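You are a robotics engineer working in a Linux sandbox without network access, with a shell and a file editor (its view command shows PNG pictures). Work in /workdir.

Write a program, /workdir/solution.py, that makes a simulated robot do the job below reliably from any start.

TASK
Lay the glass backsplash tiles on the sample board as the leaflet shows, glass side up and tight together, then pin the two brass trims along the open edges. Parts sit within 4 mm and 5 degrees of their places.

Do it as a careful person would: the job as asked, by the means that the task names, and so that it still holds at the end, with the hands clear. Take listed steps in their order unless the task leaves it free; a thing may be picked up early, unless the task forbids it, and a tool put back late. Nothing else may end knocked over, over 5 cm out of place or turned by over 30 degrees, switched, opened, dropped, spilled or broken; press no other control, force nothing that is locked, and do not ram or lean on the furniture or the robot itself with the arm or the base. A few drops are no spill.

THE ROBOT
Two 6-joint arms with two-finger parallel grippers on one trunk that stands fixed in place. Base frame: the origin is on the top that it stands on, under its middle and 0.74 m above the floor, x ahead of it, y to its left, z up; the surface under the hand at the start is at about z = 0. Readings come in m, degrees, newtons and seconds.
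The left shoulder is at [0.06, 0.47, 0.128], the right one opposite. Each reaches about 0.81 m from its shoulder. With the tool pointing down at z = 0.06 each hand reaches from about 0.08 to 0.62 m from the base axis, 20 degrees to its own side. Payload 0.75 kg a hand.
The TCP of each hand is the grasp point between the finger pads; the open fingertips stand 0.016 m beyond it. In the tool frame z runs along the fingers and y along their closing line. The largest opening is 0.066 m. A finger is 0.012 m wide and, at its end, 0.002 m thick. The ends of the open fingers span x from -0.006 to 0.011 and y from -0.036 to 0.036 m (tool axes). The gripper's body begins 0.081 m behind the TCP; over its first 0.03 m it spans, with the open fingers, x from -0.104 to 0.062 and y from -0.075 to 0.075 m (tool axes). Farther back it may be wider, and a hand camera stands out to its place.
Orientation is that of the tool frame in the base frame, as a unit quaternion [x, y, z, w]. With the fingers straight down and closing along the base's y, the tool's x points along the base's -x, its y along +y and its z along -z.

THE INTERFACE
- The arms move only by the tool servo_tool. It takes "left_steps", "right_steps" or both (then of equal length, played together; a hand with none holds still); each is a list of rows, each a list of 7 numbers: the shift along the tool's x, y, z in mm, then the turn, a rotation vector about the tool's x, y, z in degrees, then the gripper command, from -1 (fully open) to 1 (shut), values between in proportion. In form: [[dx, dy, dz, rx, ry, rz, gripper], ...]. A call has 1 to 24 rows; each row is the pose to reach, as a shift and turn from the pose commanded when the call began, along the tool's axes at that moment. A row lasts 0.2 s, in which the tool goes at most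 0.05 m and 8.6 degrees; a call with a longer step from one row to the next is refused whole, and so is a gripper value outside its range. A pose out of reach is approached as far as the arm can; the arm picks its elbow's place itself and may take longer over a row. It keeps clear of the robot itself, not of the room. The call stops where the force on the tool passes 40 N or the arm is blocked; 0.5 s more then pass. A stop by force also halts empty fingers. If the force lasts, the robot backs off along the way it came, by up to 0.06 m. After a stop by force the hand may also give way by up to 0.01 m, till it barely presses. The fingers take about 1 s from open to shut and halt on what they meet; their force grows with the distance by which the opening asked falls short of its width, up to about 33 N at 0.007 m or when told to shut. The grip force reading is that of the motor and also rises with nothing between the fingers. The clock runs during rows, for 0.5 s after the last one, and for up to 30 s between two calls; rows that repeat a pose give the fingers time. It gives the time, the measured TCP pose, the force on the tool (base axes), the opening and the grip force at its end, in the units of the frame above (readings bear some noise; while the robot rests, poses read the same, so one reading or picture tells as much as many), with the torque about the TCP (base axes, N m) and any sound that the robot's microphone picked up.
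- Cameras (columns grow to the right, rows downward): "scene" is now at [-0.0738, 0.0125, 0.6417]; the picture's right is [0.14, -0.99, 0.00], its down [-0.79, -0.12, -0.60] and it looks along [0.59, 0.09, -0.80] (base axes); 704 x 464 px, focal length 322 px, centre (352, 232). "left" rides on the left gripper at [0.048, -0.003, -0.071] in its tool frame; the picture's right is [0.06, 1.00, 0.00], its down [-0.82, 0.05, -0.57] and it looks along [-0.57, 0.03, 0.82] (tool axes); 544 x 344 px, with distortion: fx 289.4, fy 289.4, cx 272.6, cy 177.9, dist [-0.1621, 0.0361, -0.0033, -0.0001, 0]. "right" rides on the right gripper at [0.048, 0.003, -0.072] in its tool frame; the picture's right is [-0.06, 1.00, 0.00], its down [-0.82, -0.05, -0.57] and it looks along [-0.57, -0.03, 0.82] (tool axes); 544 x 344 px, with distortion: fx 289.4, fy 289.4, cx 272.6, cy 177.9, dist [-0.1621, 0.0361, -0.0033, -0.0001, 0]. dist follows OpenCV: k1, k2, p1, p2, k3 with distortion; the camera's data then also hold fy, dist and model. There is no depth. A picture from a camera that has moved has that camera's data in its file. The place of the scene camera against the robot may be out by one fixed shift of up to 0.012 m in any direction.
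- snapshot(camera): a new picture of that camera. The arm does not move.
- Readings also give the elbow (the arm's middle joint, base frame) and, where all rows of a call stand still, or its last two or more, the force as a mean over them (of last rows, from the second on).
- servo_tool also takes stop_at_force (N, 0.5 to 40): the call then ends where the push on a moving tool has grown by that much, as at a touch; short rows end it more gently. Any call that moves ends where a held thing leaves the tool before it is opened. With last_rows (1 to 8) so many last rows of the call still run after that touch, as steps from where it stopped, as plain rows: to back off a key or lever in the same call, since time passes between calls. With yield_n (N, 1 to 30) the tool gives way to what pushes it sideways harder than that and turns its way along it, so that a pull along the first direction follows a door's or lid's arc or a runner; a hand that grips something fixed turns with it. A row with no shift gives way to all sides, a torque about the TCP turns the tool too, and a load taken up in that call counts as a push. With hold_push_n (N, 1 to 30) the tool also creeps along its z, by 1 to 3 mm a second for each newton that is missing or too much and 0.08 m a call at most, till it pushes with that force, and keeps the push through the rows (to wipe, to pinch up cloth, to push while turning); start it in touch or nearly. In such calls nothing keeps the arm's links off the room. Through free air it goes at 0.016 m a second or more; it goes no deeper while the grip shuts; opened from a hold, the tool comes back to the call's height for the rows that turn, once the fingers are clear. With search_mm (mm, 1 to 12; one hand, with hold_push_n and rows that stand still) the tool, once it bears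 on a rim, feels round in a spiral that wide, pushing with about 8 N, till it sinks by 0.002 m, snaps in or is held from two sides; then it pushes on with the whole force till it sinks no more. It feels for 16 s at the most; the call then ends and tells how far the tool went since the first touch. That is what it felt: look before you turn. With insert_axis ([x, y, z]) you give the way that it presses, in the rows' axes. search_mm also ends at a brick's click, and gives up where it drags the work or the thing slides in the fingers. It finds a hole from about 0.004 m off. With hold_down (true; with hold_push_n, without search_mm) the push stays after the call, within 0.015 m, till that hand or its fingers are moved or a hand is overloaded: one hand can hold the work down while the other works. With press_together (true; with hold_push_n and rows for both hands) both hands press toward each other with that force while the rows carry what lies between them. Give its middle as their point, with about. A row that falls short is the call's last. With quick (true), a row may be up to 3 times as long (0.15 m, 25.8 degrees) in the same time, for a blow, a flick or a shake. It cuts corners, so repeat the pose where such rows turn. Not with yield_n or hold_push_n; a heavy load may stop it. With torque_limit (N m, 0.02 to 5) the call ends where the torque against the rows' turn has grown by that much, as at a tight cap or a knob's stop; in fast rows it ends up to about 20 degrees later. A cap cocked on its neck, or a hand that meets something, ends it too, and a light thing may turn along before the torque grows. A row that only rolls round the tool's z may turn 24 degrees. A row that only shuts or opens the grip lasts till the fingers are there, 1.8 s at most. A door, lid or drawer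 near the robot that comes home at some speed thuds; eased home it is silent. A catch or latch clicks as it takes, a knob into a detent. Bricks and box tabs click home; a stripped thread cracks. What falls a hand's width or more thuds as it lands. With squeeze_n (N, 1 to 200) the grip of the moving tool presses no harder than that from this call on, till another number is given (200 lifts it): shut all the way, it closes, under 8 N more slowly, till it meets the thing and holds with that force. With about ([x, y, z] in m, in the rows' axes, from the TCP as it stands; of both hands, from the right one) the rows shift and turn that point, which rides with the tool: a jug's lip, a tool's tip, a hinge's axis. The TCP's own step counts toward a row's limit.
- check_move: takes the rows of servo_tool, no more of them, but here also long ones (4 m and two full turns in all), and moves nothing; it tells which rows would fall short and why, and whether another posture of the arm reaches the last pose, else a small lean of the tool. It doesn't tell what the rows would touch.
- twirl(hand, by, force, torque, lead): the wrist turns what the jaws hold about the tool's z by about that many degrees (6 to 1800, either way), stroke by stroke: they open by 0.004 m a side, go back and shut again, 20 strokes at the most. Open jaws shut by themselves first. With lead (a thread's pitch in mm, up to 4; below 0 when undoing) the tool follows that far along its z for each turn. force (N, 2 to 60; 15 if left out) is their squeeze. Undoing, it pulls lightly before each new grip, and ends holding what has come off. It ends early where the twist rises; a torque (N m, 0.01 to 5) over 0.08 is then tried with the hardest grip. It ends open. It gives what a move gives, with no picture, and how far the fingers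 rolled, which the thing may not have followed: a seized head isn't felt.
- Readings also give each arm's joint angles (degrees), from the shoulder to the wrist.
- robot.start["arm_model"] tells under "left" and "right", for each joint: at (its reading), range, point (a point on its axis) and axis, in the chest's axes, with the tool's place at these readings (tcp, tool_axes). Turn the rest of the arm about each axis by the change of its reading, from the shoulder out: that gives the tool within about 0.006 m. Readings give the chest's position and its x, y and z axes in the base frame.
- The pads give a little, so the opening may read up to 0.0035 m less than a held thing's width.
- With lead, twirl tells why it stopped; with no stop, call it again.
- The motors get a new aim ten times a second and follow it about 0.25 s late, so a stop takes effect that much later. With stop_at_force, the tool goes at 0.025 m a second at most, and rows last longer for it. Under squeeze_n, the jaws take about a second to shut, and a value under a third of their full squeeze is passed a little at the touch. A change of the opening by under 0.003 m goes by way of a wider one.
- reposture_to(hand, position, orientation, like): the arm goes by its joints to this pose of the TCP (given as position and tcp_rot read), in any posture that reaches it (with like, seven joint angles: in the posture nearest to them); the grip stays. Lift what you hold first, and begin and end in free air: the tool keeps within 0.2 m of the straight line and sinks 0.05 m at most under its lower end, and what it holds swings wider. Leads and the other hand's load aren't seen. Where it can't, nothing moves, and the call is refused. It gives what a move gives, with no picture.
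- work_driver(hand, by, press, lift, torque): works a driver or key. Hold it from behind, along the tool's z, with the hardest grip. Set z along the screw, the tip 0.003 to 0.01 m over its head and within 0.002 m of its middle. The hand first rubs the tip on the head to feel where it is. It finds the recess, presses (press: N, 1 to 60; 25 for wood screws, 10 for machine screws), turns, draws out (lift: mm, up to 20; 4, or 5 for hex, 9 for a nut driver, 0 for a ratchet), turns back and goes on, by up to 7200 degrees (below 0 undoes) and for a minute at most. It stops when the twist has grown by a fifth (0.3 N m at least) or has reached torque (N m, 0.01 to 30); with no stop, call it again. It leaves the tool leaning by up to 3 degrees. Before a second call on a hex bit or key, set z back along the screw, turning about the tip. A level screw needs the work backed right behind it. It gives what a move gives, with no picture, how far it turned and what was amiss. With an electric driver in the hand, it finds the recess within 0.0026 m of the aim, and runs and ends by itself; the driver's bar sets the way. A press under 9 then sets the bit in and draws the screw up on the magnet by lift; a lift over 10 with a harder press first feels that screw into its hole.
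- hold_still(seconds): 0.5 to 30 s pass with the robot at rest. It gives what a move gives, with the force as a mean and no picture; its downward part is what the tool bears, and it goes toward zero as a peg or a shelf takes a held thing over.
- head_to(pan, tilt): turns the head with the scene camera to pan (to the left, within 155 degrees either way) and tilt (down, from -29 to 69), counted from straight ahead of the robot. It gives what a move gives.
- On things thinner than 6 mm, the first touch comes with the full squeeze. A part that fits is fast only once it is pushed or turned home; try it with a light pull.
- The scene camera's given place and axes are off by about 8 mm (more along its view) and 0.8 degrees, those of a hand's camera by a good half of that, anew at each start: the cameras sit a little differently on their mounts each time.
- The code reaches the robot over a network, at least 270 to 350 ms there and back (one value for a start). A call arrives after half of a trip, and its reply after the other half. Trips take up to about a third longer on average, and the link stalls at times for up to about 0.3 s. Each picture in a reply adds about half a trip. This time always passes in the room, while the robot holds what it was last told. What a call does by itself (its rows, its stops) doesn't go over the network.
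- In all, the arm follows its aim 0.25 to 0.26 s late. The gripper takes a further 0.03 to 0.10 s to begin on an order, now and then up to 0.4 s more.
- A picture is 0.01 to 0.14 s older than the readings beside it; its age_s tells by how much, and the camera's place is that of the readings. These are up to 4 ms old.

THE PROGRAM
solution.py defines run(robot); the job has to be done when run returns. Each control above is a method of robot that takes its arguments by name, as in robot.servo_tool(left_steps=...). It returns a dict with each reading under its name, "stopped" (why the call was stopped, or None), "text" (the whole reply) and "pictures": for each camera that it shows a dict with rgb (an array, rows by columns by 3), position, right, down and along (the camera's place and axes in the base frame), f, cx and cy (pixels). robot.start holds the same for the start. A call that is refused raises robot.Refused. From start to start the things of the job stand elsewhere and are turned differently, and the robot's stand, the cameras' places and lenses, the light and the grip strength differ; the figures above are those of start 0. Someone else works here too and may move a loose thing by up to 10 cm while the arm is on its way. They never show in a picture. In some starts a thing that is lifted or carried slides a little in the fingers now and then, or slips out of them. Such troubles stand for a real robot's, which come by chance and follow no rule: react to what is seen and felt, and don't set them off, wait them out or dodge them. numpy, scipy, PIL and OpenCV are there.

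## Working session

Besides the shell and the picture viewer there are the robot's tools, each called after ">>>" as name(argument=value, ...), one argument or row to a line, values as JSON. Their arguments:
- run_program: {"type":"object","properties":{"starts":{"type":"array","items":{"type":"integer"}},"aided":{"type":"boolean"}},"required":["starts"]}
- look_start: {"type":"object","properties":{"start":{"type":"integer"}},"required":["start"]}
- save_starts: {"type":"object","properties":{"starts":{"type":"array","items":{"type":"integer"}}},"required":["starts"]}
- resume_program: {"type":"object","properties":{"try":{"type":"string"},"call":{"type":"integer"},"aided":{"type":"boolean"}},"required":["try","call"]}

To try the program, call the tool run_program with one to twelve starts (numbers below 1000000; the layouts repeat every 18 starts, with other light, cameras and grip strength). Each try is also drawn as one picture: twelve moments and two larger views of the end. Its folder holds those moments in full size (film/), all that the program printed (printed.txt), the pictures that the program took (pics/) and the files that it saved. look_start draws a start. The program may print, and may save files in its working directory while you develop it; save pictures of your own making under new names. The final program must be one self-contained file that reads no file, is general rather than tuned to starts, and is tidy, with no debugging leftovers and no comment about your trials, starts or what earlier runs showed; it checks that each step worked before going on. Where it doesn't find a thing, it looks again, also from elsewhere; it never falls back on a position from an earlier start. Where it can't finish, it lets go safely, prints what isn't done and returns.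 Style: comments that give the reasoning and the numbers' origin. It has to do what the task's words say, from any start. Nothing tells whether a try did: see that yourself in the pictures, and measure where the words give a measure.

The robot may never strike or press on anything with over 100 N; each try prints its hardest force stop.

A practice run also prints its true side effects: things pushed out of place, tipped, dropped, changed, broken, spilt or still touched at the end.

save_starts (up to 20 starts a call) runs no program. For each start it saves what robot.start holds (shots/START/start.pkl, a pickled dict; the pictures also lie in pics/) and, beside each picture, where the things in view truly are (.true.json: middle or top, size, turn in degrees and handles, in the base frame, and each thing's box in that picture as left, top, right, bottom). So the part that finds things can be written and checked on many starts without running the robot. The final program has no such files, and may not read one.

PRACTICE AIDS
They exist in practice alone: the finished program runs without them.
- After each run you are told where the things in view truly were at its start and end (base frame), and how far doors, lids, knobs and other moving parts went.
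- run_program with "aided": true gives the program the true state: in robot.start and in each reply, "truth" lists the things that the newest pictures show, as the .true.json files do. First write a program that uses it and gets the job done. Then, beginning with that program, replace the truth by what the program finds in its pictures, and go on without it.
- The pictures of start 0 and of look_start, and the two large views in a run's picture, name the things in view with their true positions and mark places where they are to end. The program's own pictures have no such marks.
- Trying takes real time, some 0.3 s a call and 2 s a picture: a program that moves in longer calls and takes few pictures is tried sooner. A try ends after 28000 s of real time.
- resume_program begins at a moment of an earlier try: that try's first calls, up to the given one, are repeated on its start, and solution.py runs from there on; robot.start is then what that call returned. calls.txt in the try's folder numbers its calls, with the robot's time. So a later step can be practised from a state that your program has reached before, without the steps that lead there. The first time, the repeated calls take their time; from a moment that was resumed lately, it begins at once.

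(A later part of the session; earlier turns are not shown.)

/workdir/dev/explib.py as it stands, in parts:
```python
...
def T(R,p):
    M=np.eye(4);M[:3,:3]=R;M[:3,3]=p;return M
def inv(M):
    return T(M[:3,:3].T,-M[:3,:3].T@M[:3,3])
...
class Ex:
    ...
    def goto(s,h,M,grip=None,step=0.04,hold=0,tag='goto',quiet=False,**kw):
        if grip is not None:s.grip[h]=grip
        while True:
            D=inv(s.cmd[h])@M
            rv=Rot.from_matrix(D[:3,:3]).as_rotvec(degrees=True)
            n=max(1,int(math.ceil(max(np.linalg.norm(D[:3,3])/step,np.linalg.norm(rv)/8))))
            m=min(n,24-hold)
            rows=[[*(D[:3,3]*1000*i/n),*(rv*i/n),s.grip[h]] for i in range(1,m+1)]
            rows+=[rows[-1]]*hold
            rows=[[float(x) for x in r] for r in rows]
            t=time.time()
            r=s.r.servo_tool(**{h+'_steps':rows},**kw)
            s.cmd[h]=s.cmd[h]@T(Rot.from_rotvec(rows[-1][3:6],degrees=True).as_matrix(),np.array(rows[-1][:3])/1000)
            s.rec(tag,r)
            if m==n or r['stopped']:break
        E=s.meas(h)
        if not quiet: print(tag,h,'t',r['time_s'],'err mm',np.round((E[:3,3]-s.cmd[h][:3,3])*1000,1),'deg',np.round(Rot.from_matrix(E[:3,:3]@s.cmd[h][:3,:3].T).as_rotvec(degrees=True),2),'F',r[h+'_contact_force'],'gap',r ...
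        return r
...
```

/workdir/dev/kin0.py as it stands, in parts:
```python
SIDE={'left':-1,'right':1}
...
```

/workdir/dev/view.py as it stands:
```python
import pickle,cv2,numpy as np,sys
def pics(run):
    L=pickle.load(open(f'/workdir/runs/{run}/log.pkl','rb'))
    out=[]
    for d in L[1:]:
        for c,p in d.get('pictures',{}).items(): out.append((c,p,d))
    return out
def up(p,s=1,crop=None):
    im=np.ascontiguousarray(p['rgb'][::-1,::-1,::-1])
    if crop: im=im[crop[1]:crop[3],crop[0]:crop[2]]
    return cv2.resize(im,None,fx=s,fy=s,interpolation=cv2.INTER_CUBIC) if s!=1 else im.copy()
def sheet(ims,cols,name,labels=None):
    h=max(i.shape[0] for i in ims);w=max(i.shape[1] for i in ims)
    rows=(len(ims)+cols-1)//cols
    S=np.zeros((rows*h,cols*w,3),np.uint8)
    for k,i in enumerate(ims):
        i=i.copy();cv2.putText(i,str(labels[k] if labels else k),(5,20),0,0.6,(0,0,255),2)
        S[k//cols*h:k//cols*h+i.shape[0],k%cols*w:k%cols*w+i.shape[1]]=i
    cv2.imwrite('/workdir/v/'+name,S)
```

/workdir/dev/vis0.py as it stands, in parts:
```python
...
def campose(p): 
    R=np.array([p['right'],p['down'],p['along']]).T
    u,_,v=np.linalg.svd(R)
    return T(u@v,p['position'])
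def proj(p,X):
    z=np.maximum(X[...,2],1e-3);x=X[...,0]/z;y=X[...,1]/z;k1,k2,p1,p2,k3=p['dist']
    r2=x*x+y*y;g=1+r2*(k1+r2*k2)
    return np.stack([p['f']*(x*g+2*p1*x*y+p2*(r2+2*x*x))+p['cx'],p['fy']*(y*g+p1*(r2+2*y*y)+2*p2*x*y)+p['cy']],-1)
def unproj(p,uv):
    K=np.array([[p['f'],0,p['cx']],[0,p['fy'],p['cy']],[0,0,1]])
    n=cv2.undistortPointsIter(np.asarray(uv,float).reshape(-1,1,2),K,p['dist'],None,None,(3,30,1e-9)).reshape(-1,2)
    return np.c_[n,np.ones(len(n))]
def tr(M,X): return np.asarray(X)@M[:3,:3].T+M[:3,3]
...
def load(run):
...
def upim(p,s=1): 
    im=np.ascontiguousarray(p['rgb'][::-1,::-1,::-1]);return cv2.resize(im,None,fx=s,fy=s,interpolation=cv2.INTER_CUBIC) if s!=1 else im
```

>>> run_program(
  starts=[3],
)

```text
start 3: the program ran to its end; ended at 87 s after 53 calls; force stops 0; side effects: none; picture: runs/005_start3/film.png
truly, at the start (base frame, m): sample board middle [0.315, 0.076, 0.017], turned -166.0 degrees; green tile middle [0.459, 0.433, 0.026], turned -93.0 degrees; green tile middle [0.379, 0.437, 0.026], turned -93.0 degrees; green half tile middle [0.373, 0.318, 0.026], turned -93.0 degrees; blue mosaic strip middle [0.37, -0.204, 0.026], turned -96.0 degrees; blue mosaic strip middle [0.424, -0.21, 0.026], turned -96.0 degrees; white half tile middle [0.293, 0.322, 0.026], turned -93.0 degrees; white tile middle [0.489, -0.214, 0.026], turned -96.0 degrees; white tile middle [0.299, 0.441, 0.026], turned -93.0 degrees; green tile middle [0.305, -0.194, 0.026], turned -96.0 degrees; teal tile middle [0.219, 0.445, 0.026], turned -93.0 degrees; teal half tile middle [0.453, 0.314, 0.026], turned -93.0 degrees; short brass trim middle [0.271, -0.303, 0.021], turned 162.0 degrees; long brass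 trim middle [0.333, -0.417, 0.012], turned -2.0 degrees; trim board middle [0.384, -0.258, 0.015], turned -96.0 degrees; tile board middle [0.347, 0.394, 0.011], turned -93.0 degrees
truly, at the end (base frame, m): sample board middle [0.315, 0.076, 0.017], turned -166.0 degrees; blue mosaic strip middle [0.37, -0.204, 0.026], turned -96.0 degrees; blue mosaic strip middle [0.424, -0.21, 0.026], turned -96.0 degrees; white tile middle [0.489, -0.214, 0.026], turned -96.0 degrees; green tile middle [0.305, -0.194, 0.026], turned -96.0 degrees; teal tile middle [0.219, 0.445, 0.026], turned -93.0 degrees; short brass trim middle [0.271, -0.303, 0.021], turned 162.0 degrees; long brass trim middle [0.333, -0.417, 0.012], turned -2.0 degrees; trim board middle [0.384, -0.258, 0.015], turned -96.0 degrees; tile board middle [0.347, 0.394, 0.011], turned -93.0 degrees; leaflet middle [0.66, 0.144, 0.133], turned -84.0 degrees
goto left t 11.4 err mm [-4.3  1.2 -2.1] deg [-0.7   0.77 -0.01] F [-6.8, -0.1, -3.7] gap 0.0659 0.0  
goto left t 14.0 err mm [-2.6  0.7 -1.6] deg [-0.79  0.42 -0.14] F [-4.5, 1.0, -0.4] gap 0.0501 0.2  
goto left t 17.0 err mm [-2.3  0.8 -1.7] deg [-0.7   0.42 -0.01] F [-1.5, 0.9, -0.3] gap 0.0251 0.0  
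goto left t 19.6 err mm [-2.2  0.8 -1.8] deg [-0.56  0.42 -0.1 ] F [-3.1, 1.1, 0.3] gap 0.0121 0.0  
goto left t 22.3 err mm [-2.3  0.1 -1.8] deg [-0.9   0.42 -0.16] F [-1.8, -0.3, 1.0] gap 0.0 26.0  
goto left t 25.5 err mm [-2.2  0.5 -2. ] deg [-0.68  0.42 -0.12] F [-1.8, 0.4, 0.1] gap 0.0657 0.1  
goto right t 31.5 err mm [-4.1 -2.1 -1.5] deg [0.92 0.42 0.05] F [-7.8, 0.1, -4.0] gap 0.0659 0.1  
goto right t 34.3 err mm [-3.5 -2.1 -1.4] deg [0.92 0.3  0.05] F [-7.5, -0.2, -3.9] gap 0.05 0.1  
goto right t 37.1 err mm [-2.7 -2.  -0.9] deg [0.92 0.19 0.05] F [-7.2, 0.2, -3.5] gap 0.025 0.0  
goto right t 39.8 err mm [-2.4 -1.9 -0.7] deg [0.92 0.19 0.05] F [-3.8, -0.6, -1.2] gap 0.0119 0.0  
goto right t 42.4 err mm [-2.1 -1.7 -0.6] deg [0.92 0.08 0.05] F [-3.6, 0.6, -2.1] gap 0.0002 26.4  
goto right t 46.0 err mm [-1.6 -1.6 -0.6] deg [ 1.06 -0.04 -0.05] F [1.0, 0.2, 0.0] gap 0.0659 0.2  
goto right t 73.3 err mm [-0.1 -0.6  3.7] deg [ 0.46 -0.34 -0.  ] F [-3.2, -5.0, -2.0] gap 0.0116 0.1
```

```bash
cd /workdir/dev; python3 -c "
from view import *
P=pics('005_start3')
sheet([up(p) for c,p,d in P[:3]+P[3:5]+P[8:9]+P[10:]],3,'a.png')
"
```

```text
(no output)
```

View /workdir/v/a.png

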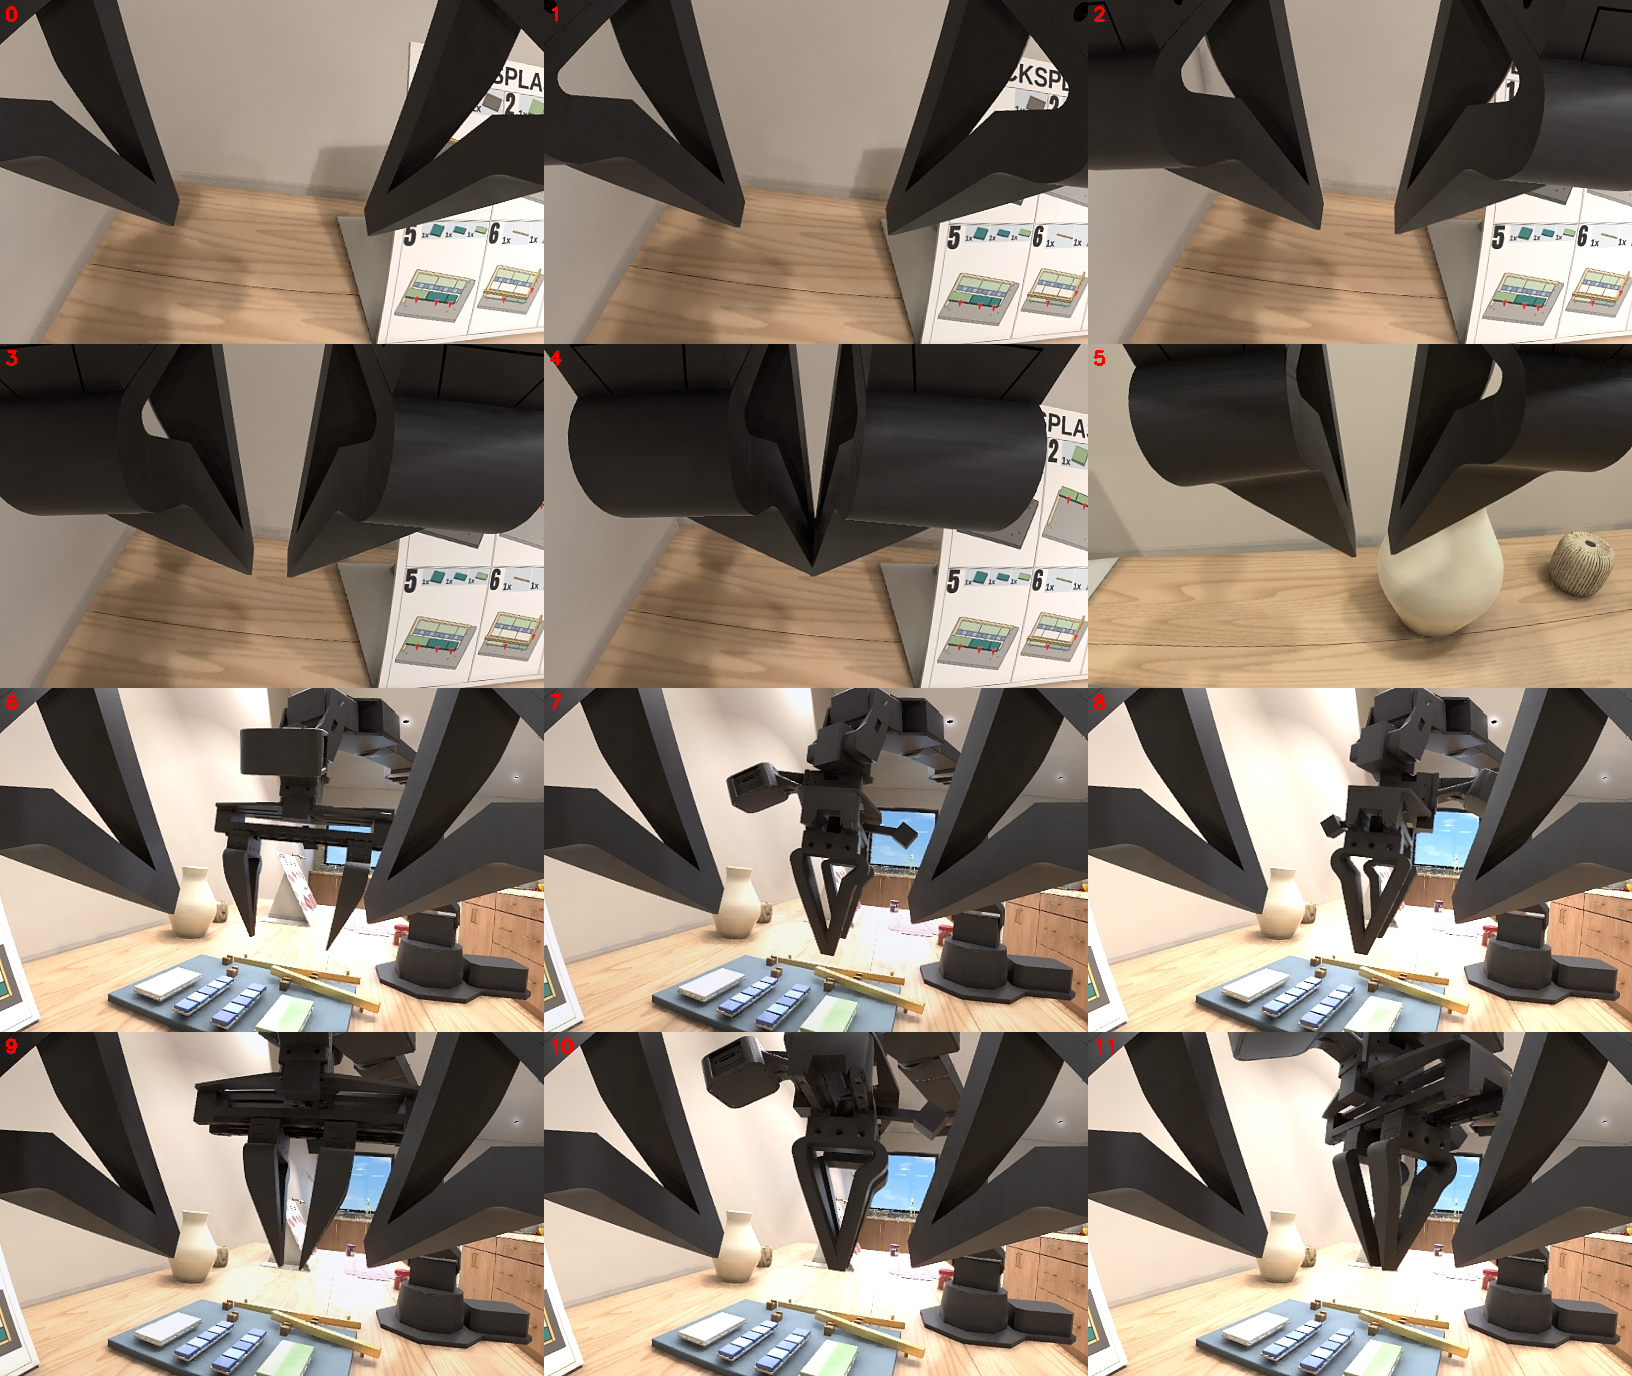

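```bash
cd /workdir/dev; cat >> vis0.py <<'EOF'
from scipy.optimize import least_squares
def exp6(v): return T(Rot.from_rotvec(v[3:]).as_matrix(),v[:3])
def log6(M): return np.r_[M[:3,3],Rot.from_matrix(M[:3,:3]).as_rotvec()]
def toolpose(h,r): return T(Rot.from_quat(r[h+'_tcp_rot']).as_matrix(),r[h+'_position'])
def fimg(p):
    if 'fl' not in p: p['fl']=cv2.GaussianBlur(p['rgb'].astype(np.float32),(0,0),0.6)
    return p['fl']
def samp(img,uv): return cv2.remap(img,uv[...,0].astype(np.float32),uv[...,1].astype(np.float32),cv2.INTER_LINEAR,borderMode=cv2.BORDER_REPLICATE)
def search(p,uv,n,reach,pol=0,sig=None):
    "returns offset along n, strength. pol=+1: brighter toward +n"
    o=np.arange(-reach-1,reach+2);t=np.c_[-n[:,1],n[:,0]]
    P=sum(samp(fimg(p),uv[:,None]+o[None,:,None]*n[:,None]+k*t[:,None]) for k in(-1.5,0,1.5))/3
    g=P[:,2:]-P[:,:-2];m=np.linalg.norm(g,axis=2)
    pol=np.broadcast_to(pol,len(uv))[:,None]
    m=np.where(pol*g.sum(2)<0,0,m)
    pk=(m[:,1:-1]>=m[:,2:])&(m[:,1:-1]>=m[:,:-2])
    s=np.minimum(m[:,1:-1],60+0.1*m[:,1:-1])*pk*np.exp(-0.5*(o[2:-2]/(sig or reach))**2)
    i=s.argmax(1)+1;r=np.arange(len(uv));a,b,c=m[r,i-1],m[r,i],m[r,i+1]
    return o[1:-1][i]+np.clip(0.5*(a-c)/np.minimum(a-2*b+c,-1e-6),-.5,.5),np.where(s.max(1)>0,b,0)
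def starts():
    out=[]
    for s in range(18):
        d=pickle.load(open(f'/workdir/shots/{s}/start.pkl','rb'))
        th={}
        for c in('left','right','scene'):
            import json
            for t in json.load(open(f'/workdir/shots/{s}/pics/000_{c}.true.json'))['things']:
                k=t['name']
                if k.endswith('tile') or 'strip' in k:k+=str(t['centre'])
                th[k]=t
        for h in SIDE: out.append(dict(h=h,p=d['pictures'][h],r=d,th=th,tag='start',s=s))
    return out
EOF
cat > an3.py <<'EOF'
exec(open('/workdir/dev/vis0.py').read())
S=starts()
for h in SIDE:
    Ms=[inv(toolpose(h,d['r']))@campose(d['p']) for d in S if d['h']==h]
    M0=Ms[0];dv=np.array([log6(inv(M0)@M) for M in Ms])
    print(h,M0[:3,3]*1000,'\n',np.round(M0[:3,:3],4).tolist(),'sd',dv.std(0)*[1e3,1e3,1e3,57,57,57],'mean',dv.mean(0)*[1e3,1e3,1e3,57,57,57])
D=load('005_start3');D=[d for d in D if d['tag']=='gap']
M=inv(toolpose('left',D[0]['r']))@campose(D[0]['p']);p=D[0]['p']
def tri(obs):
    A=np.zeros((3,3));b=np.zeros(3)
    for (u,v),y in obs:
        r=M[:3,:3]@unproj(p,[[543-u,343-v]])[0];r/=np.linalg.norm(r);o=M[:3,3]-[0,y,0]
        Q=np.eye(3)-np.outer(r,r);A+=Q;b+=Q@o
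    return np.linalg.solve(A,b)*1000
print('A',tri([((173,225),.033),((250,230),.006)]),tri([((368,236),-.033),((288,233),-.006)]))
print('B',tri([((179,200),.033),((253,205),.006)]),tri([((364,210),-.033),((289,207),-.006)]))
print('D',tri([((108,170),.006),((720-544,170),.0)]),tri([((418,190),-.006),((904-544,186),0)]))
EOF
python3 an3.py
```

```text
left [ 49.06  -2.78 -70.23] 
 [[0.0601, -0.8151, -0.5762], [0.9982, 0.0497, 0.0338], [0.001, -0.5772, 0.8166]] sd [0.74 0.82 0.57 0.09 0.04 0.06] mean [-0.05  1.43  0.4   0.15  0.05  0.04]
right [ 46.47   2.73 -71.47] 
 [[-0.0595, -0.8162, -0.5747], [0.9982, -0.0485, -0.0344], [0.0002, -0.5757, 0.8176]] sd [0.48 0.53 0.37 0.07 0.04 0.06] mean [ 0.04 -0.95 -0.35  0.06 -0.01  0.02]
A [11.51  0.11 21.24] [12.11 -0.73 20.15]
B [ 2.22 -0.11 20.42] [ 1.73 -0.87 21.46]
D [ 36.97   5.2  -52.24] [ 34.23 -10.92 -47.  ]
```

```bash
cd /workdir/dev; cat > an3.py <<'EOF'
exec(open('/workdir/dev/vis0.py').read())
for run in ['005_start3','004_start3','004_start13','004_start2','003_start0']:
  S=load(run)
  for h in SIDE:
    Ms=[inv(toolpose(h,d['r']))@campose(d['p']) for d in S if d['h']==h]
    M0=Ms[0];dv=np.array([log6(inv(M0)@M) for M in Ms])
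    print(run,h,M0[:3,3]*1000,'sd',dv.std(0)*[1e3,1e3,1e3,57,57,57],'mean',dv.mean(0)*[1e3,1e3,1e3,57,57,57], 'max',np.abs(dv).max(0)*[1e3,1e3,1e3,57,57,57])
print(set((d['p']['f'],d['p']['fy'],d['p']['cx'],d['p']['cy'],tuple(d['p']['dist'])) for d in starts()))
EOF
python3 an3.py
```

```text
005_start3 left [ 48.78  -2.83 -70.93] sd [0.62 0.37 0.24 0.04 0.06 0.06] mean [-0.69  0.25 -0.13 -0.06 -0.03  0.09] max [1.53 0.84 0.5  0.12 0.12 0.16]
005_start3 right [ 46.8    2.83 -71.17] sd [0.2  0.11 0.14 0.04 0.01 0.01] mean [-0.18 -0.13  0.12  0.02  0.01  0.01] max [0.55 0.33 0.26 0.07 0.02 0.02]
004_start3 left [ 48.78  -2.83 -70.93] sd [0.84 0.63 0.65 0.11 0.09 0.17] mean [-0.71  0.73  0.91 -0.05  0.01  0.06] max [1.88 2.25 2.1  0.3  0.18 0.53]
004_start3 right [ 46.8    2.83 -71.17] sd [0.42 0.57 0.52 0.08 0.12 0.09] mean [-0.5  -0.39 -0.39  0.09  0.   -0.03] max [1.33 1.46 1.74 0.32 0.3  0.19]
004_start13 left [ 48.57  -2.73 -71.14] sd [0.67 0.71 0.59 0.16 0.11 0.11] mean [-0.09 -0.25  0.23 -0.13  0.02  0.01] max [1.7  1.67 2.04 0.59 0.32 0.22]
004_start13 right [ 46.82   2.68 -71.25] sd [0.46 0.64 0.55 0.08 0.13 0.09] mean [-0.14 -0.47 -0.42 -0.05  0.07  0.09] max [1.19 1.5  1.91 0.31 0.33 0.27]
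004_start2 left [ 48.06  -1.93 -70.74] sd [0.81 0.6  0.46 0.08 0.1  0.11] mean [-0.57 -0.19 -0.21 -0.08 -0.04  0.03] max [2.13 2.25 1.15 0.31 0.29 0.24]
004_start2 right [ 47.12   2.12 -71.14] sd [0.43 0.55 0.49 0.1  0.08 0.09] mean [ 0.19 -0.46 -0.47  0.02  0.03  0.08] max [1.07 1.91 1.33 0.28 0.22 0.29]
003_start0 left [ 49.06  -2.78 -70.23] sd [0.79 0.84 0.49 0.12 0.08 0.1 ] mean [-0.32  0.48 -0.52 -0.07  0.04  0.01] max [1.4  2.36 1.23 0.29 0.14 0.23]
003_start0 right [ 46.47   2.73 -71.47] sd [0.67 0.91 0.55 0.17 0.04 0.1 ] mean [-0.95 -0.88 -0.17  0.01 -0.02 -0.09] max [2.16 2.18 0.9  0.35 0.09 0.3 ]
{(289.4, 289.4, 272.6, 177.9, (np.float64(-0.1621), np.float64(0.0361), np.float64(-0.0033), np.float64(-0.0001), np.float64(0.0)))}
```

```bash
cd /workdir/dev; cat >> vis0.py <<'EOF'
def _mount(s):
    R=np.array([[-0.0598*s,-0.8157,-0.5755],[0.9982,-0.049*s,-0.0342*s],[0,-0.5765,0.8171]]);u,_,v=np.linalg.svd(R)
    return T(u@v,[0.048,0.003*s,-0.0714])
MOUNT={h:_mount(s) for h,s in SIDE.items()}
EOF
cat > an4.py <<'EOF'
exec(open('/workdir/dev/vis0.py').read())
D=starts()
for run,s in(('005_start3',3),('004_start13',13),('004_start2',2),('003_start0',0)):
    for d in load(run):
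        if d['tag']=='gap' or (d['r'][d['h']+'_finger_gap']<0.06 and d['r'][d['h']+'_finger_gap']>0.004): d['s']=s;D.append(d)
D=[d for d in D if d['r'][d['h']+'_finger_gap']>0.004]
keys=sorted({(d['s'],d['h']) for d in D})
# A, B (inner tip corners), C far inner edge at z=-30, Ao outer tip corner, D outer edge at z=-30
g0=np.array([7,0,16,-4,0,16,-16,0,8,1.5,27,8.])
def lines(g,gap,sg):
    A=g[0:3];B=g[3:6];C=np.r_[g[6:8],-30];Ao=np.r_[g[8:10],g[2]];Dd=np.r_[g[10:12],-30]
    out=[]
    for a,b,ts in((A,B,np.linspace(.25,.75,4)),(B,C,np.linspace(.08,.9,16)),(Ao,Dd,np.linspace(.06,.8,16))):
        P=(a+(b-a)*ts[:,None])/1000;t=np.tile((b-a)/np.linalg.norm(b-a),(len(ts),1))
        P[:,1]=sg*(P[:,1]+gap/2);t[:,1]*=sg;out.append(np.c_[P,t])
    return np.vstack(out)
def model(g,m,d):
    gap=d['r'][d['h']+'_finger_gap'];X=np.vstack([lines(g,gap,1),lines(g,gap,-1)])
    Ci=inv(exp6(m)@MOUNT[d['h']]) if 0 else inv(T(MOUNT[d['h']][:3,:3]@Rot.from_rotvec(m[3:]).as_matrix(),MOUNT[d['h']][:3,3]+m[:3]))
    uv=proj(d['p'],tr(Ci,X[:,:3]));t=proj(d['p'],tr(Ci,X[:,:3]+1e-4*X[:,3:]))-uv;t/=np.linalg.norm(t,axis=1)[:,None]
    n=np.c_[t[:,1],-t[:,0]]
    sgn=np.r_[np.ones(20),-np.ones(16),-np.ones(20),np.ones(16)]
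    return uv,n*sgn[:,None]
g=g0.copy();m={k:np.zeros(6) for k in keys}
def dark(d):
    f=fimg(d['p']).mean(2);return np.clip(f,40,110)
for d in D:
    if d['tag']!='start':continue
    best=None;f=dark(d)
    for dx in np.arange(-9,9.1,1):
      for dy in np.arange(-9,9.1,1):
        for dz in np.arange(-9,9.1,3):
            mm=np.r_[dx,dy,dz,0,0,0]/1000;uv,n=model(g,mm,d)
            s=(samp(f,(uv+4*n)[None])-samp(f,(uv-4*n)[None])).mean()*SG if 'SG' in dir() else abs((samp(f,(uv+4*n)[None])-samp(f,(uv-4*n)[None])).mean())
            if best is None or s>best[0]:best=(s,mm,(samp(f,(uv+4*n)[None])-samp(f,(uv-4*n)[None])).mean())
    m[(d['s'],d['h'])]=best[1]
print(best)
pol=np.sign(best[2])
from scipy.sparse import lil_matrix
for reach in(16,10,6,4,4):
    obs=[]
    for d in D:
        uv,n=model(g,m[(d['s'],d['h'])],d);o,s=search(d['p'],uv,n,reach,pol)
        ok=(s>40)&(uv[:,0]>5)&(uv[:,0]<538)&(uv[:,1]>5)&(uv[:,1]<338)
        obs.append((uv+o[:,None]*n,n,ok))
    def res(x):
        r=[]
        for d,(y,n,ok) in zip(D,obs):
            i=keys.index((d['s'],d['h']));uv,_=model(x[:12],x[12+6*i:18+6*i]*[1e-3,1e-3,1e-3,.0175,.0175,.0175],d);r.append(((uv-y)*n).sum(1)*ok/0.5)
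        mm=x[12:].reshape(-1,6)
        return np.r_[np.concatenate(r),(mm/[2.5,2.5,2.5,.3,.3,.3]).ravel()*1.0,(x[:12]-g0)/5]
    x0=np.r_[g,np.concatenate([m[k]/[1e-3,1e-3,1e-3,.0175,.0175,.0175] for k in keys])]
    x=x0
    for it in range(3):
        r=res(x);J=np.zeros((len(r),len(x)));nobs=72*len(D)
        for j in range(12):
            e=np.zeros(len(x));e[j]=1e-3;J[:,j]=(res(x+e)-r)/1e-3
        for j in range(6):
            e=np.zeros(len(x));e[12+j::6]=1e-3;col=(res(x+e)-r)/1e-3
            for a,d in enumerate(D):
                i=keys.index((d['s'],d['h']));J[72*a:72*a+72,12+6*i+j]=col[72*a:72*a+72]
            for i in range(len(keys)):J[nobs+6*i+j,12+6*i+j]=col[nobs+6*i+j]
        w=np.ones(len(r));w[:nobs]=1/np.sqrt(1+(r[:nobs]/(reach/2))**2)
        x=x-np.linalg.lstsq(J*w[:,None],r*w,rcond=None)[0]
    g=x[:12];m={k:x[12+6*i:18+6*i]*[1e-3,1e-3,1e-3,.0175,.0175,.0175] for i,k in enumerate(keys)}
    r=res(x)[:nobs]*.5;print(reach,g,'med',np.median(np.abs(r[r!=0])),'out',np.mean(np.abs(r)>1.5))
mm=x[12:].reshape(-1,6);print('sd',mm.std(0),'mean',mm.mean(0),'max',np.abs(mm).max(0))
print(np.round(res(x)[:nobs].reshape(-1,72).mean(0)*.5,2))
pickle.dump((g,m),open('fingerfit.pkl','wb'))
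EOF
time python3 an4.py
```

```text
(np.float32(33.006943), array([0.  , 0.  , 0.01, 0.  , 0.  , 0.  ]), np.float32(-33.006943))
16 [-55.63  -0.56  19.75  -1.75   0.64  17.22 -17.7    4.82   9.34   4.02  24.23  18.15] med 0.5670424638812956 out 0.18935185185185185
10 [  2.23   0.32  11.75  -0.92   0.2   17.32 -17.48   4.75  11.28   5.29  20.43  21.82] med 0.15406735937657906 out 0.05648148148148148
6 [  2.62   2.56  15.6   -0.22  -0.08  18.42 -17.51   4.73  10.1    3.41  19.47  22.98] med 0.09987738784477385 out 0.019675925925925927
4 [ -0.    -1.51  19.65   0.2   -0.22  19.21 -17.56   4.74   9.32   1.33  19.32  23.04] med 0.08303681260547163 out 0.00949074074074074
4 [ -1.86   0.59  23.24   0.27  -0.24  19.38 -17.58   4.75   8.66  -0.33  19.31  23.08] med 0.0816743603077314 out 0.01087962962962963
sd [3.5  3.59 5.75 0.32 0.42 0.5 ] mean [ 0.09  0.08 -0.14 -0.01  0.08 -0.  ] max [ 9.42  8.65 15.72  0.77  1.43  1.99]
[ 0.02  0.01  0.01 -0.02 -0.04  0.01  0.   -0.07  0.03 -0.02 -0.    0.    0.    0.03  0.05  0.02 -0.03 -0.   -0.02 -0.04 -0.06 -0.04 -0.02 -0.01  0.06 -0.   -0.01 -0.01 -0.01 -0.01  0.02 -0.06 -0.02
 -0.04  0.02  0.01 -0.04 -0.05 -0.06 -0.01 -0.02  0.03 -0.08  0.   -0.05  0.01  0.02 -0.    0.   -0.01  0.03  0.05  0.05 -0.    0.06  0.01  0.12  0.07  0.03  0.02  0.03  0.02  0.05  0.1   0.17  0.1
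  0.01  0.01 -0.09 -0.02 -0.01  0.  ]
real	1m25.860s
user	1m27.766s
sys	0m0.429s
```

```bash
cd /workdir/dev; python3 - <<'EOF'
exec(open('/workdir/dev/vis0.py').read())
g,m=pickle.load(open('fingerfit.pkl','rb'))
for k,v in m.items():
    R=MOUNT[k[1]][:3,:3]
    if k[0]<9:print(k,R.T@v[:3]*1000,np.degrees(v[3:]))
D=[d for d in load('005_start3')]
def crop(d,x,y,w=60,h=60,s=8):
    im=upim(d['p'])[y:y+h,x:x+w].astype(float);im=(255*(im/255)**0.6).astype(np.uint8)
    return cv2.resize(im,None,fx=s,fy=s,interpolation=cv2.INTER_CUBIC)
sheet([crop(D[0],135,175),crop(D[0],350,185),crop(D[3],240,180),crop(D[14],250,185),crop(D[13],250,185),crop(D[15],250,185)],3,'a.png')
EOF
```

```text
(0, 'left') [ 2.04 -8.69 -3.85] [0.43 0.2  0.06]
(0, 'right') [-4.79 -1.49  5.41] [ 0.02  0.97 -0.72]
(1, 'left') [2.51 3.78 1.37] [-0.01  0.41  0.2 ]
(1, 'right') [ 0.84 -2.09  2.46] [-0.06 -0.2  -0.06]
(2, 'left') [-4.16  3.69 -8.37] [0.03 0.25 0.02]
(2, 'right') [ 0.4  -3.92  4.71] [-0.   -0.11  0.01]
(3, 'left') [-0.63  2.19 -0.13] [0.25 0.35 0.55]
(3, 'right') [ 4.54 -4.8  -3.19] [-0.13 -0.08 -0.12]
(4, 'left') [-5.18 -0.28 -0.85] [-0.17  0.1   0.11]
(4, 'right') [-3.91 -4.12 -1.18] [-0.2  -0.26  0.32]
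(5, 'left') [ 1.15  8.37 -5.3 ] [-0.3  -1.44  2.  ]
(5, 'right') [  1.75  10.95 -11.51] [-0.33  0.11 -0.34]
(6, 'left') [1.44 2.57 3.16] [0.2  0.61 0.02]
(6, 'right') [-0.46 -1.25  6.95] [0.77 0.13 0.27]
(7, 'left') [2.1  1.28 3.03] [ 0.04  0.1  -0.02]
(7, 'right') [ 1.69 -4.21 -0.54] [0.33 0.03 0.15]
(8, 'left') [-2.06  3.6  -6.2 ] [-0.13  0.28 -0.01]
(8, 'right') [7.97 1.65 0.61] [ 0.43 -0.87  0.97]
```

View /workdir/v/a.png

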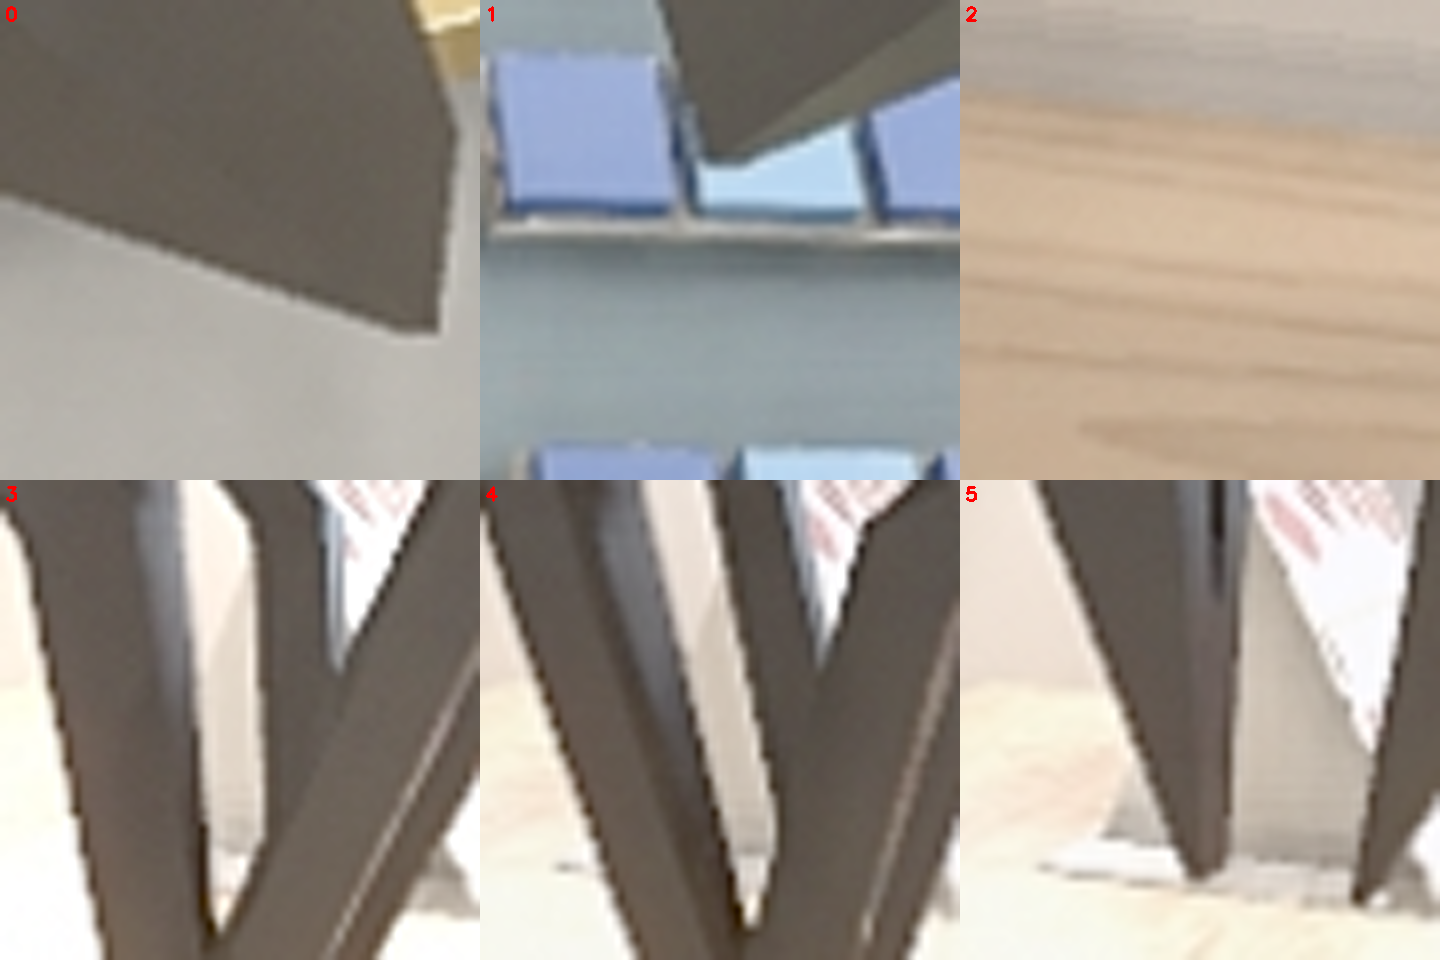

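```bash
cd /workdir/dev; python3 - <<'EOF'
s=open('an4.py').read()
s=s.replace("g0=np.array([7,0,16,-4,0,16,-16,0,8,1.5,27,8.])","g0=np.array([8,0,16,-1,0,16,-17,4,8,1.5,19,21.])")
s=s.replace("(x[:12]-g0)/5]","(x[:12]-g0)/[5,.3,.02,5,.3,.02,5,5,5,.5,10,10],(x[0]-x[8])/.1,(x[1]-x[4])/.2]")
s=s.replace("mm/[2.5,2.5,2.5,.3,.3,.3]","mm/[4,4,4,.3,.3,.3]")
s=s.replace("""    for dx in np.arange(-9,9.1,1):
      for dy in np.arange(-9,9.1,1):
        for dz in np.arange(-9,9.1,3):
            mm=np.r_[dx,dy,dz,0,0,0]/1000;uv,n=model(g,mm,d)
            s=(samp(f,(uv+4*n)[None])-samp(f,(uv-4*n)[None])).mean()*SG if 'SG' in dir() else abs((samp(f,(uv+4*n)[None])-samp(f,(uv-4*n)[None])).mean())""",
"""    for dx in np.arange(-12,12.1,1.2):
      for dy in np.arange(-12,12.1,1.2):
        for dz in np.arange(-15,15.1,3):
            mm=np.r_[MOUNT[d['h']][:3,:3]@[dx,dy,dz],0,0,0]/1000;uv,n=model(g,mm,d)
            s=-(samp(f,(uv+5*n)[None])-samp(f,(uv-5*n)[None])).mean()""")
s=s.replace("for reach in(16,10,6,4,4)","for reach in(12,8,6,4,4)")
s+='''
for k,v in m.items():
    R=MOUNT[k[1]][:3,:3]
    r=np.concatenate([res(x)[72*a:72*a+72]*.5 for a,d in enumerate(D) if (d['s'],d['h'])==k])
    print(k,R.T@v[:3]*1000,np.degrees(v[3:]),len(r)//72,'%.2f %.2f'%(np.mean(np.abs(r)>.7),np.mean(r==0)))
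'''
open('an4.py','w').write(s)
EOF
time python3 an4.py
```

```text
(np.float32(57.81467), array([ 0.,  0., -0.,  0.,  0.,  0.]), np.float32(-55.79684))
12 [  9.21  -0.07  16.    -0.6   -0.1   16.   -17.23   4.56   9.21   1.83  18.41  22.21] med 0.09878287316991155 out 0.008564814814814815
8 [  9.21  -0.07  16.    -0.59  -0.11  16.   -17.24   4.56   9.22   1.83  18.42  22.16] med 0.07806320911920665 out 0.007407407407407408
6 [  9.22  -0.07  16.    -0.58  -0.11  16.   -17.25   4.56   9.22   1.82  18.42  22.16] med 0.07558876165294541 out 0.005324074074074074
4 [  9.22  -0.07  16.    -0.58  -0.11  16.   -17.25   4.56   9.22   1.82  18.42  22.18] med 0.07641116586820895 out 0.002777777777777778
4 [  9.22  -0.07  16.    -0.58  -0.11  16.   -17.25   4.56   9.22   1.82  18.42  22.18] med 0.07519580834670038 out 0.002777777777777778
sd [3.35 3.28 4.49 0.28 0.24 0.21] mean [-0.04  0.03  0.08 -0.01  0.04 -0.01] max [ 9.07  8.7  11.85  0.75  0.55  0.56]
[-0.02 -0.01 -0.01 -0.01  0.01  0.01  0.01  0.03  0.03  0.01 -0.01  0.01 -0.01  0.02  0.05  0.02  0.05  0.   -0.01 -0.02 -0.02 -0.03 -0.    0.    0.02 -0.01 -0.01 -0.   -0.   -0.01 -0.01 -0.   -0.
  0.    0.01  0.01  0.07  0.06  0.06  0.06 -0.    0.03 -0.01 -0.02 -0.02 -0.02  0.01 -0.03 -0.02 -0.01 -0.01  0.04  0.03  0.07  0.01  0.03  0.03 -0.01 -0.    0.    0.01  0.    0.03  0.01  0.02  0.04
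 -0.   -0.01 -0.01 -0.    0.   -0.02]
(0, 'left') [ 2.12 -7.08 -5.51] [0.39 0.16 0.07] 1 0.01 0.00
(0, 'right') [-2.36 -1.37  4.9 ] [-0.17 -0.25  0.31] 1 0.00 0.01
(1, 'left') [ 2.49  5.33 -0.25] [-0.11  0.41  0.21] 1 0.03 0.00
(1, 'right') [ 0.86 -0.47  0.81] [-0.1  -0.21 -0.07] 1 0.00 0.00
(2, 'left') [ -4.25   5.31 -10.01] [-0.    0.28  0.02] 5 0.01 0.03
(2, 'right') [ 0.49 -4.44  5.57] [ 0.06 -0.19  0.09] 5 0.02 0.04
(3, 'left') [-0.67  3.79 -1.73] [0.21 0.36 0.55] 5 0.00 0.02
(3, 'right') [ 4.6  -3.22 -4.82] [-0.18 -0.09 -0.13] 5 0.01 0.00
(4, 'left') [-5.16  1.28 -2.37] [-0.21  0.07  0.1 ] 1 0.01 0.01
(4, 'right') [-3.9  -2.47 -2.89] [-0.23 -0.26  0.3 ] 1 0.00 0.00
(5, 'left') [-2.02 -2.27  6.13] [ 0.15  0.17 -0.05] 1 0.00 0.04
(5, 'right') [ 2.49 -2.05  2.37] [ 0.11 -0.49  0.05] 1 0.03 0.03
(6, 'left') [1.53 4.19 1.65] [0.2  0.55 0.01] 1 0.00 0.01
(6, 'right') [-0.27  0.47  5.16] [0.75 0.   0.22] 1 0.00 0.04
(7, 'left') [2.03 2.92 1.41] [ 0.03  0.12 -0.04] 1 0.00 0.03
(7, 'right') [ 1.85 -2.64 -2.14] [ 0.28 -0.04  0.15] 1 0.00 0.00
(8, 'left') [-2.15  5.24 -7.84] [-0.16  0.32  0.01] 1 0.00 0.01
(8, 'right') [ 3.16 -0.61  9.63] [ 0.05 -0.29 -0.12] 1 0.01 0.01
(9, 'left') [-1.21  3.08 -2.6 ] [-0.16  0.19  0.22] 1 0.01 0.03
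(9, 'right') [2.39 0.8  5.96] [-0.07  0.09 -0.01] 1 0.00 0.01
(10, 'left') [-2.46  0.81  0.14] [0.01 0.52 0.2 ] 1 0.03 0.03
(10, 'right') [ -2.16   4.92 -11.04] [-0.26 -0.42 -0.26] 1 0.01 0.00
(11, 'left') [-4.36 -1.34 -0.34] [-0.45 -0.06 -0.56] 1 0.01 0.00
(11, 'right') [-5.8  -4.83  2.46] [-0.22  0.2  -0.23] 1 0.00 0.03
(12, 'left') [8.6  1.92 0.73] [ 0.    0.3  -0.17] 1 0.00 0.00
(12, 'right') [ 6.89 -3.4  -3.95] [ 0.08 -0.07 -0.46] 1 0.00 0.00
(13, 'left') [-0.09 -7.54 -2.84] [0.62 0.1  0.05] 5 0.01 0.04
(13, 'right') [ 0.85 -2.44  3.05] [-0.29 -0.08 -0.21] 5 0.01 0.05
(14, 'left') [-2.77  0.88  4.74] [-0.31  0.02 -0.03] 1 0.01 0.04
(14, 'right') [ 4.   -2.27  2.13] [ 0.11 -0.11 -0.16] 1 0.00 0.04
(15, 'left') [2.27 5.2  0.64] [ 0.33 -0.21  0.02] 1 0.00 0.04
(15, 'right') [0.96 1.48 1.62] [-0.19  0.01 -0.21] 1 0.00 0.03
(16, 'left') [-1.64 -0.43  2.43] [ 0.28  0.1  -0.24] 1 0.01 0.03
(16, 'right') [-4.09 -2.21  1.69] [-0.4  -0.04 -0.03] 1 0.00 0.01
(17, 'left') [-2.93  3.97 -0.64] [-0.61  0.16  0.04] 1 0.00 0.00
(17, 'right') [ 0.55 -2.   -1.62] [ 0.14  0.06 -0.15] 1 0.00 0.03
real	3m41.082s
user	3m20.931s
sys	0m0.505s
```

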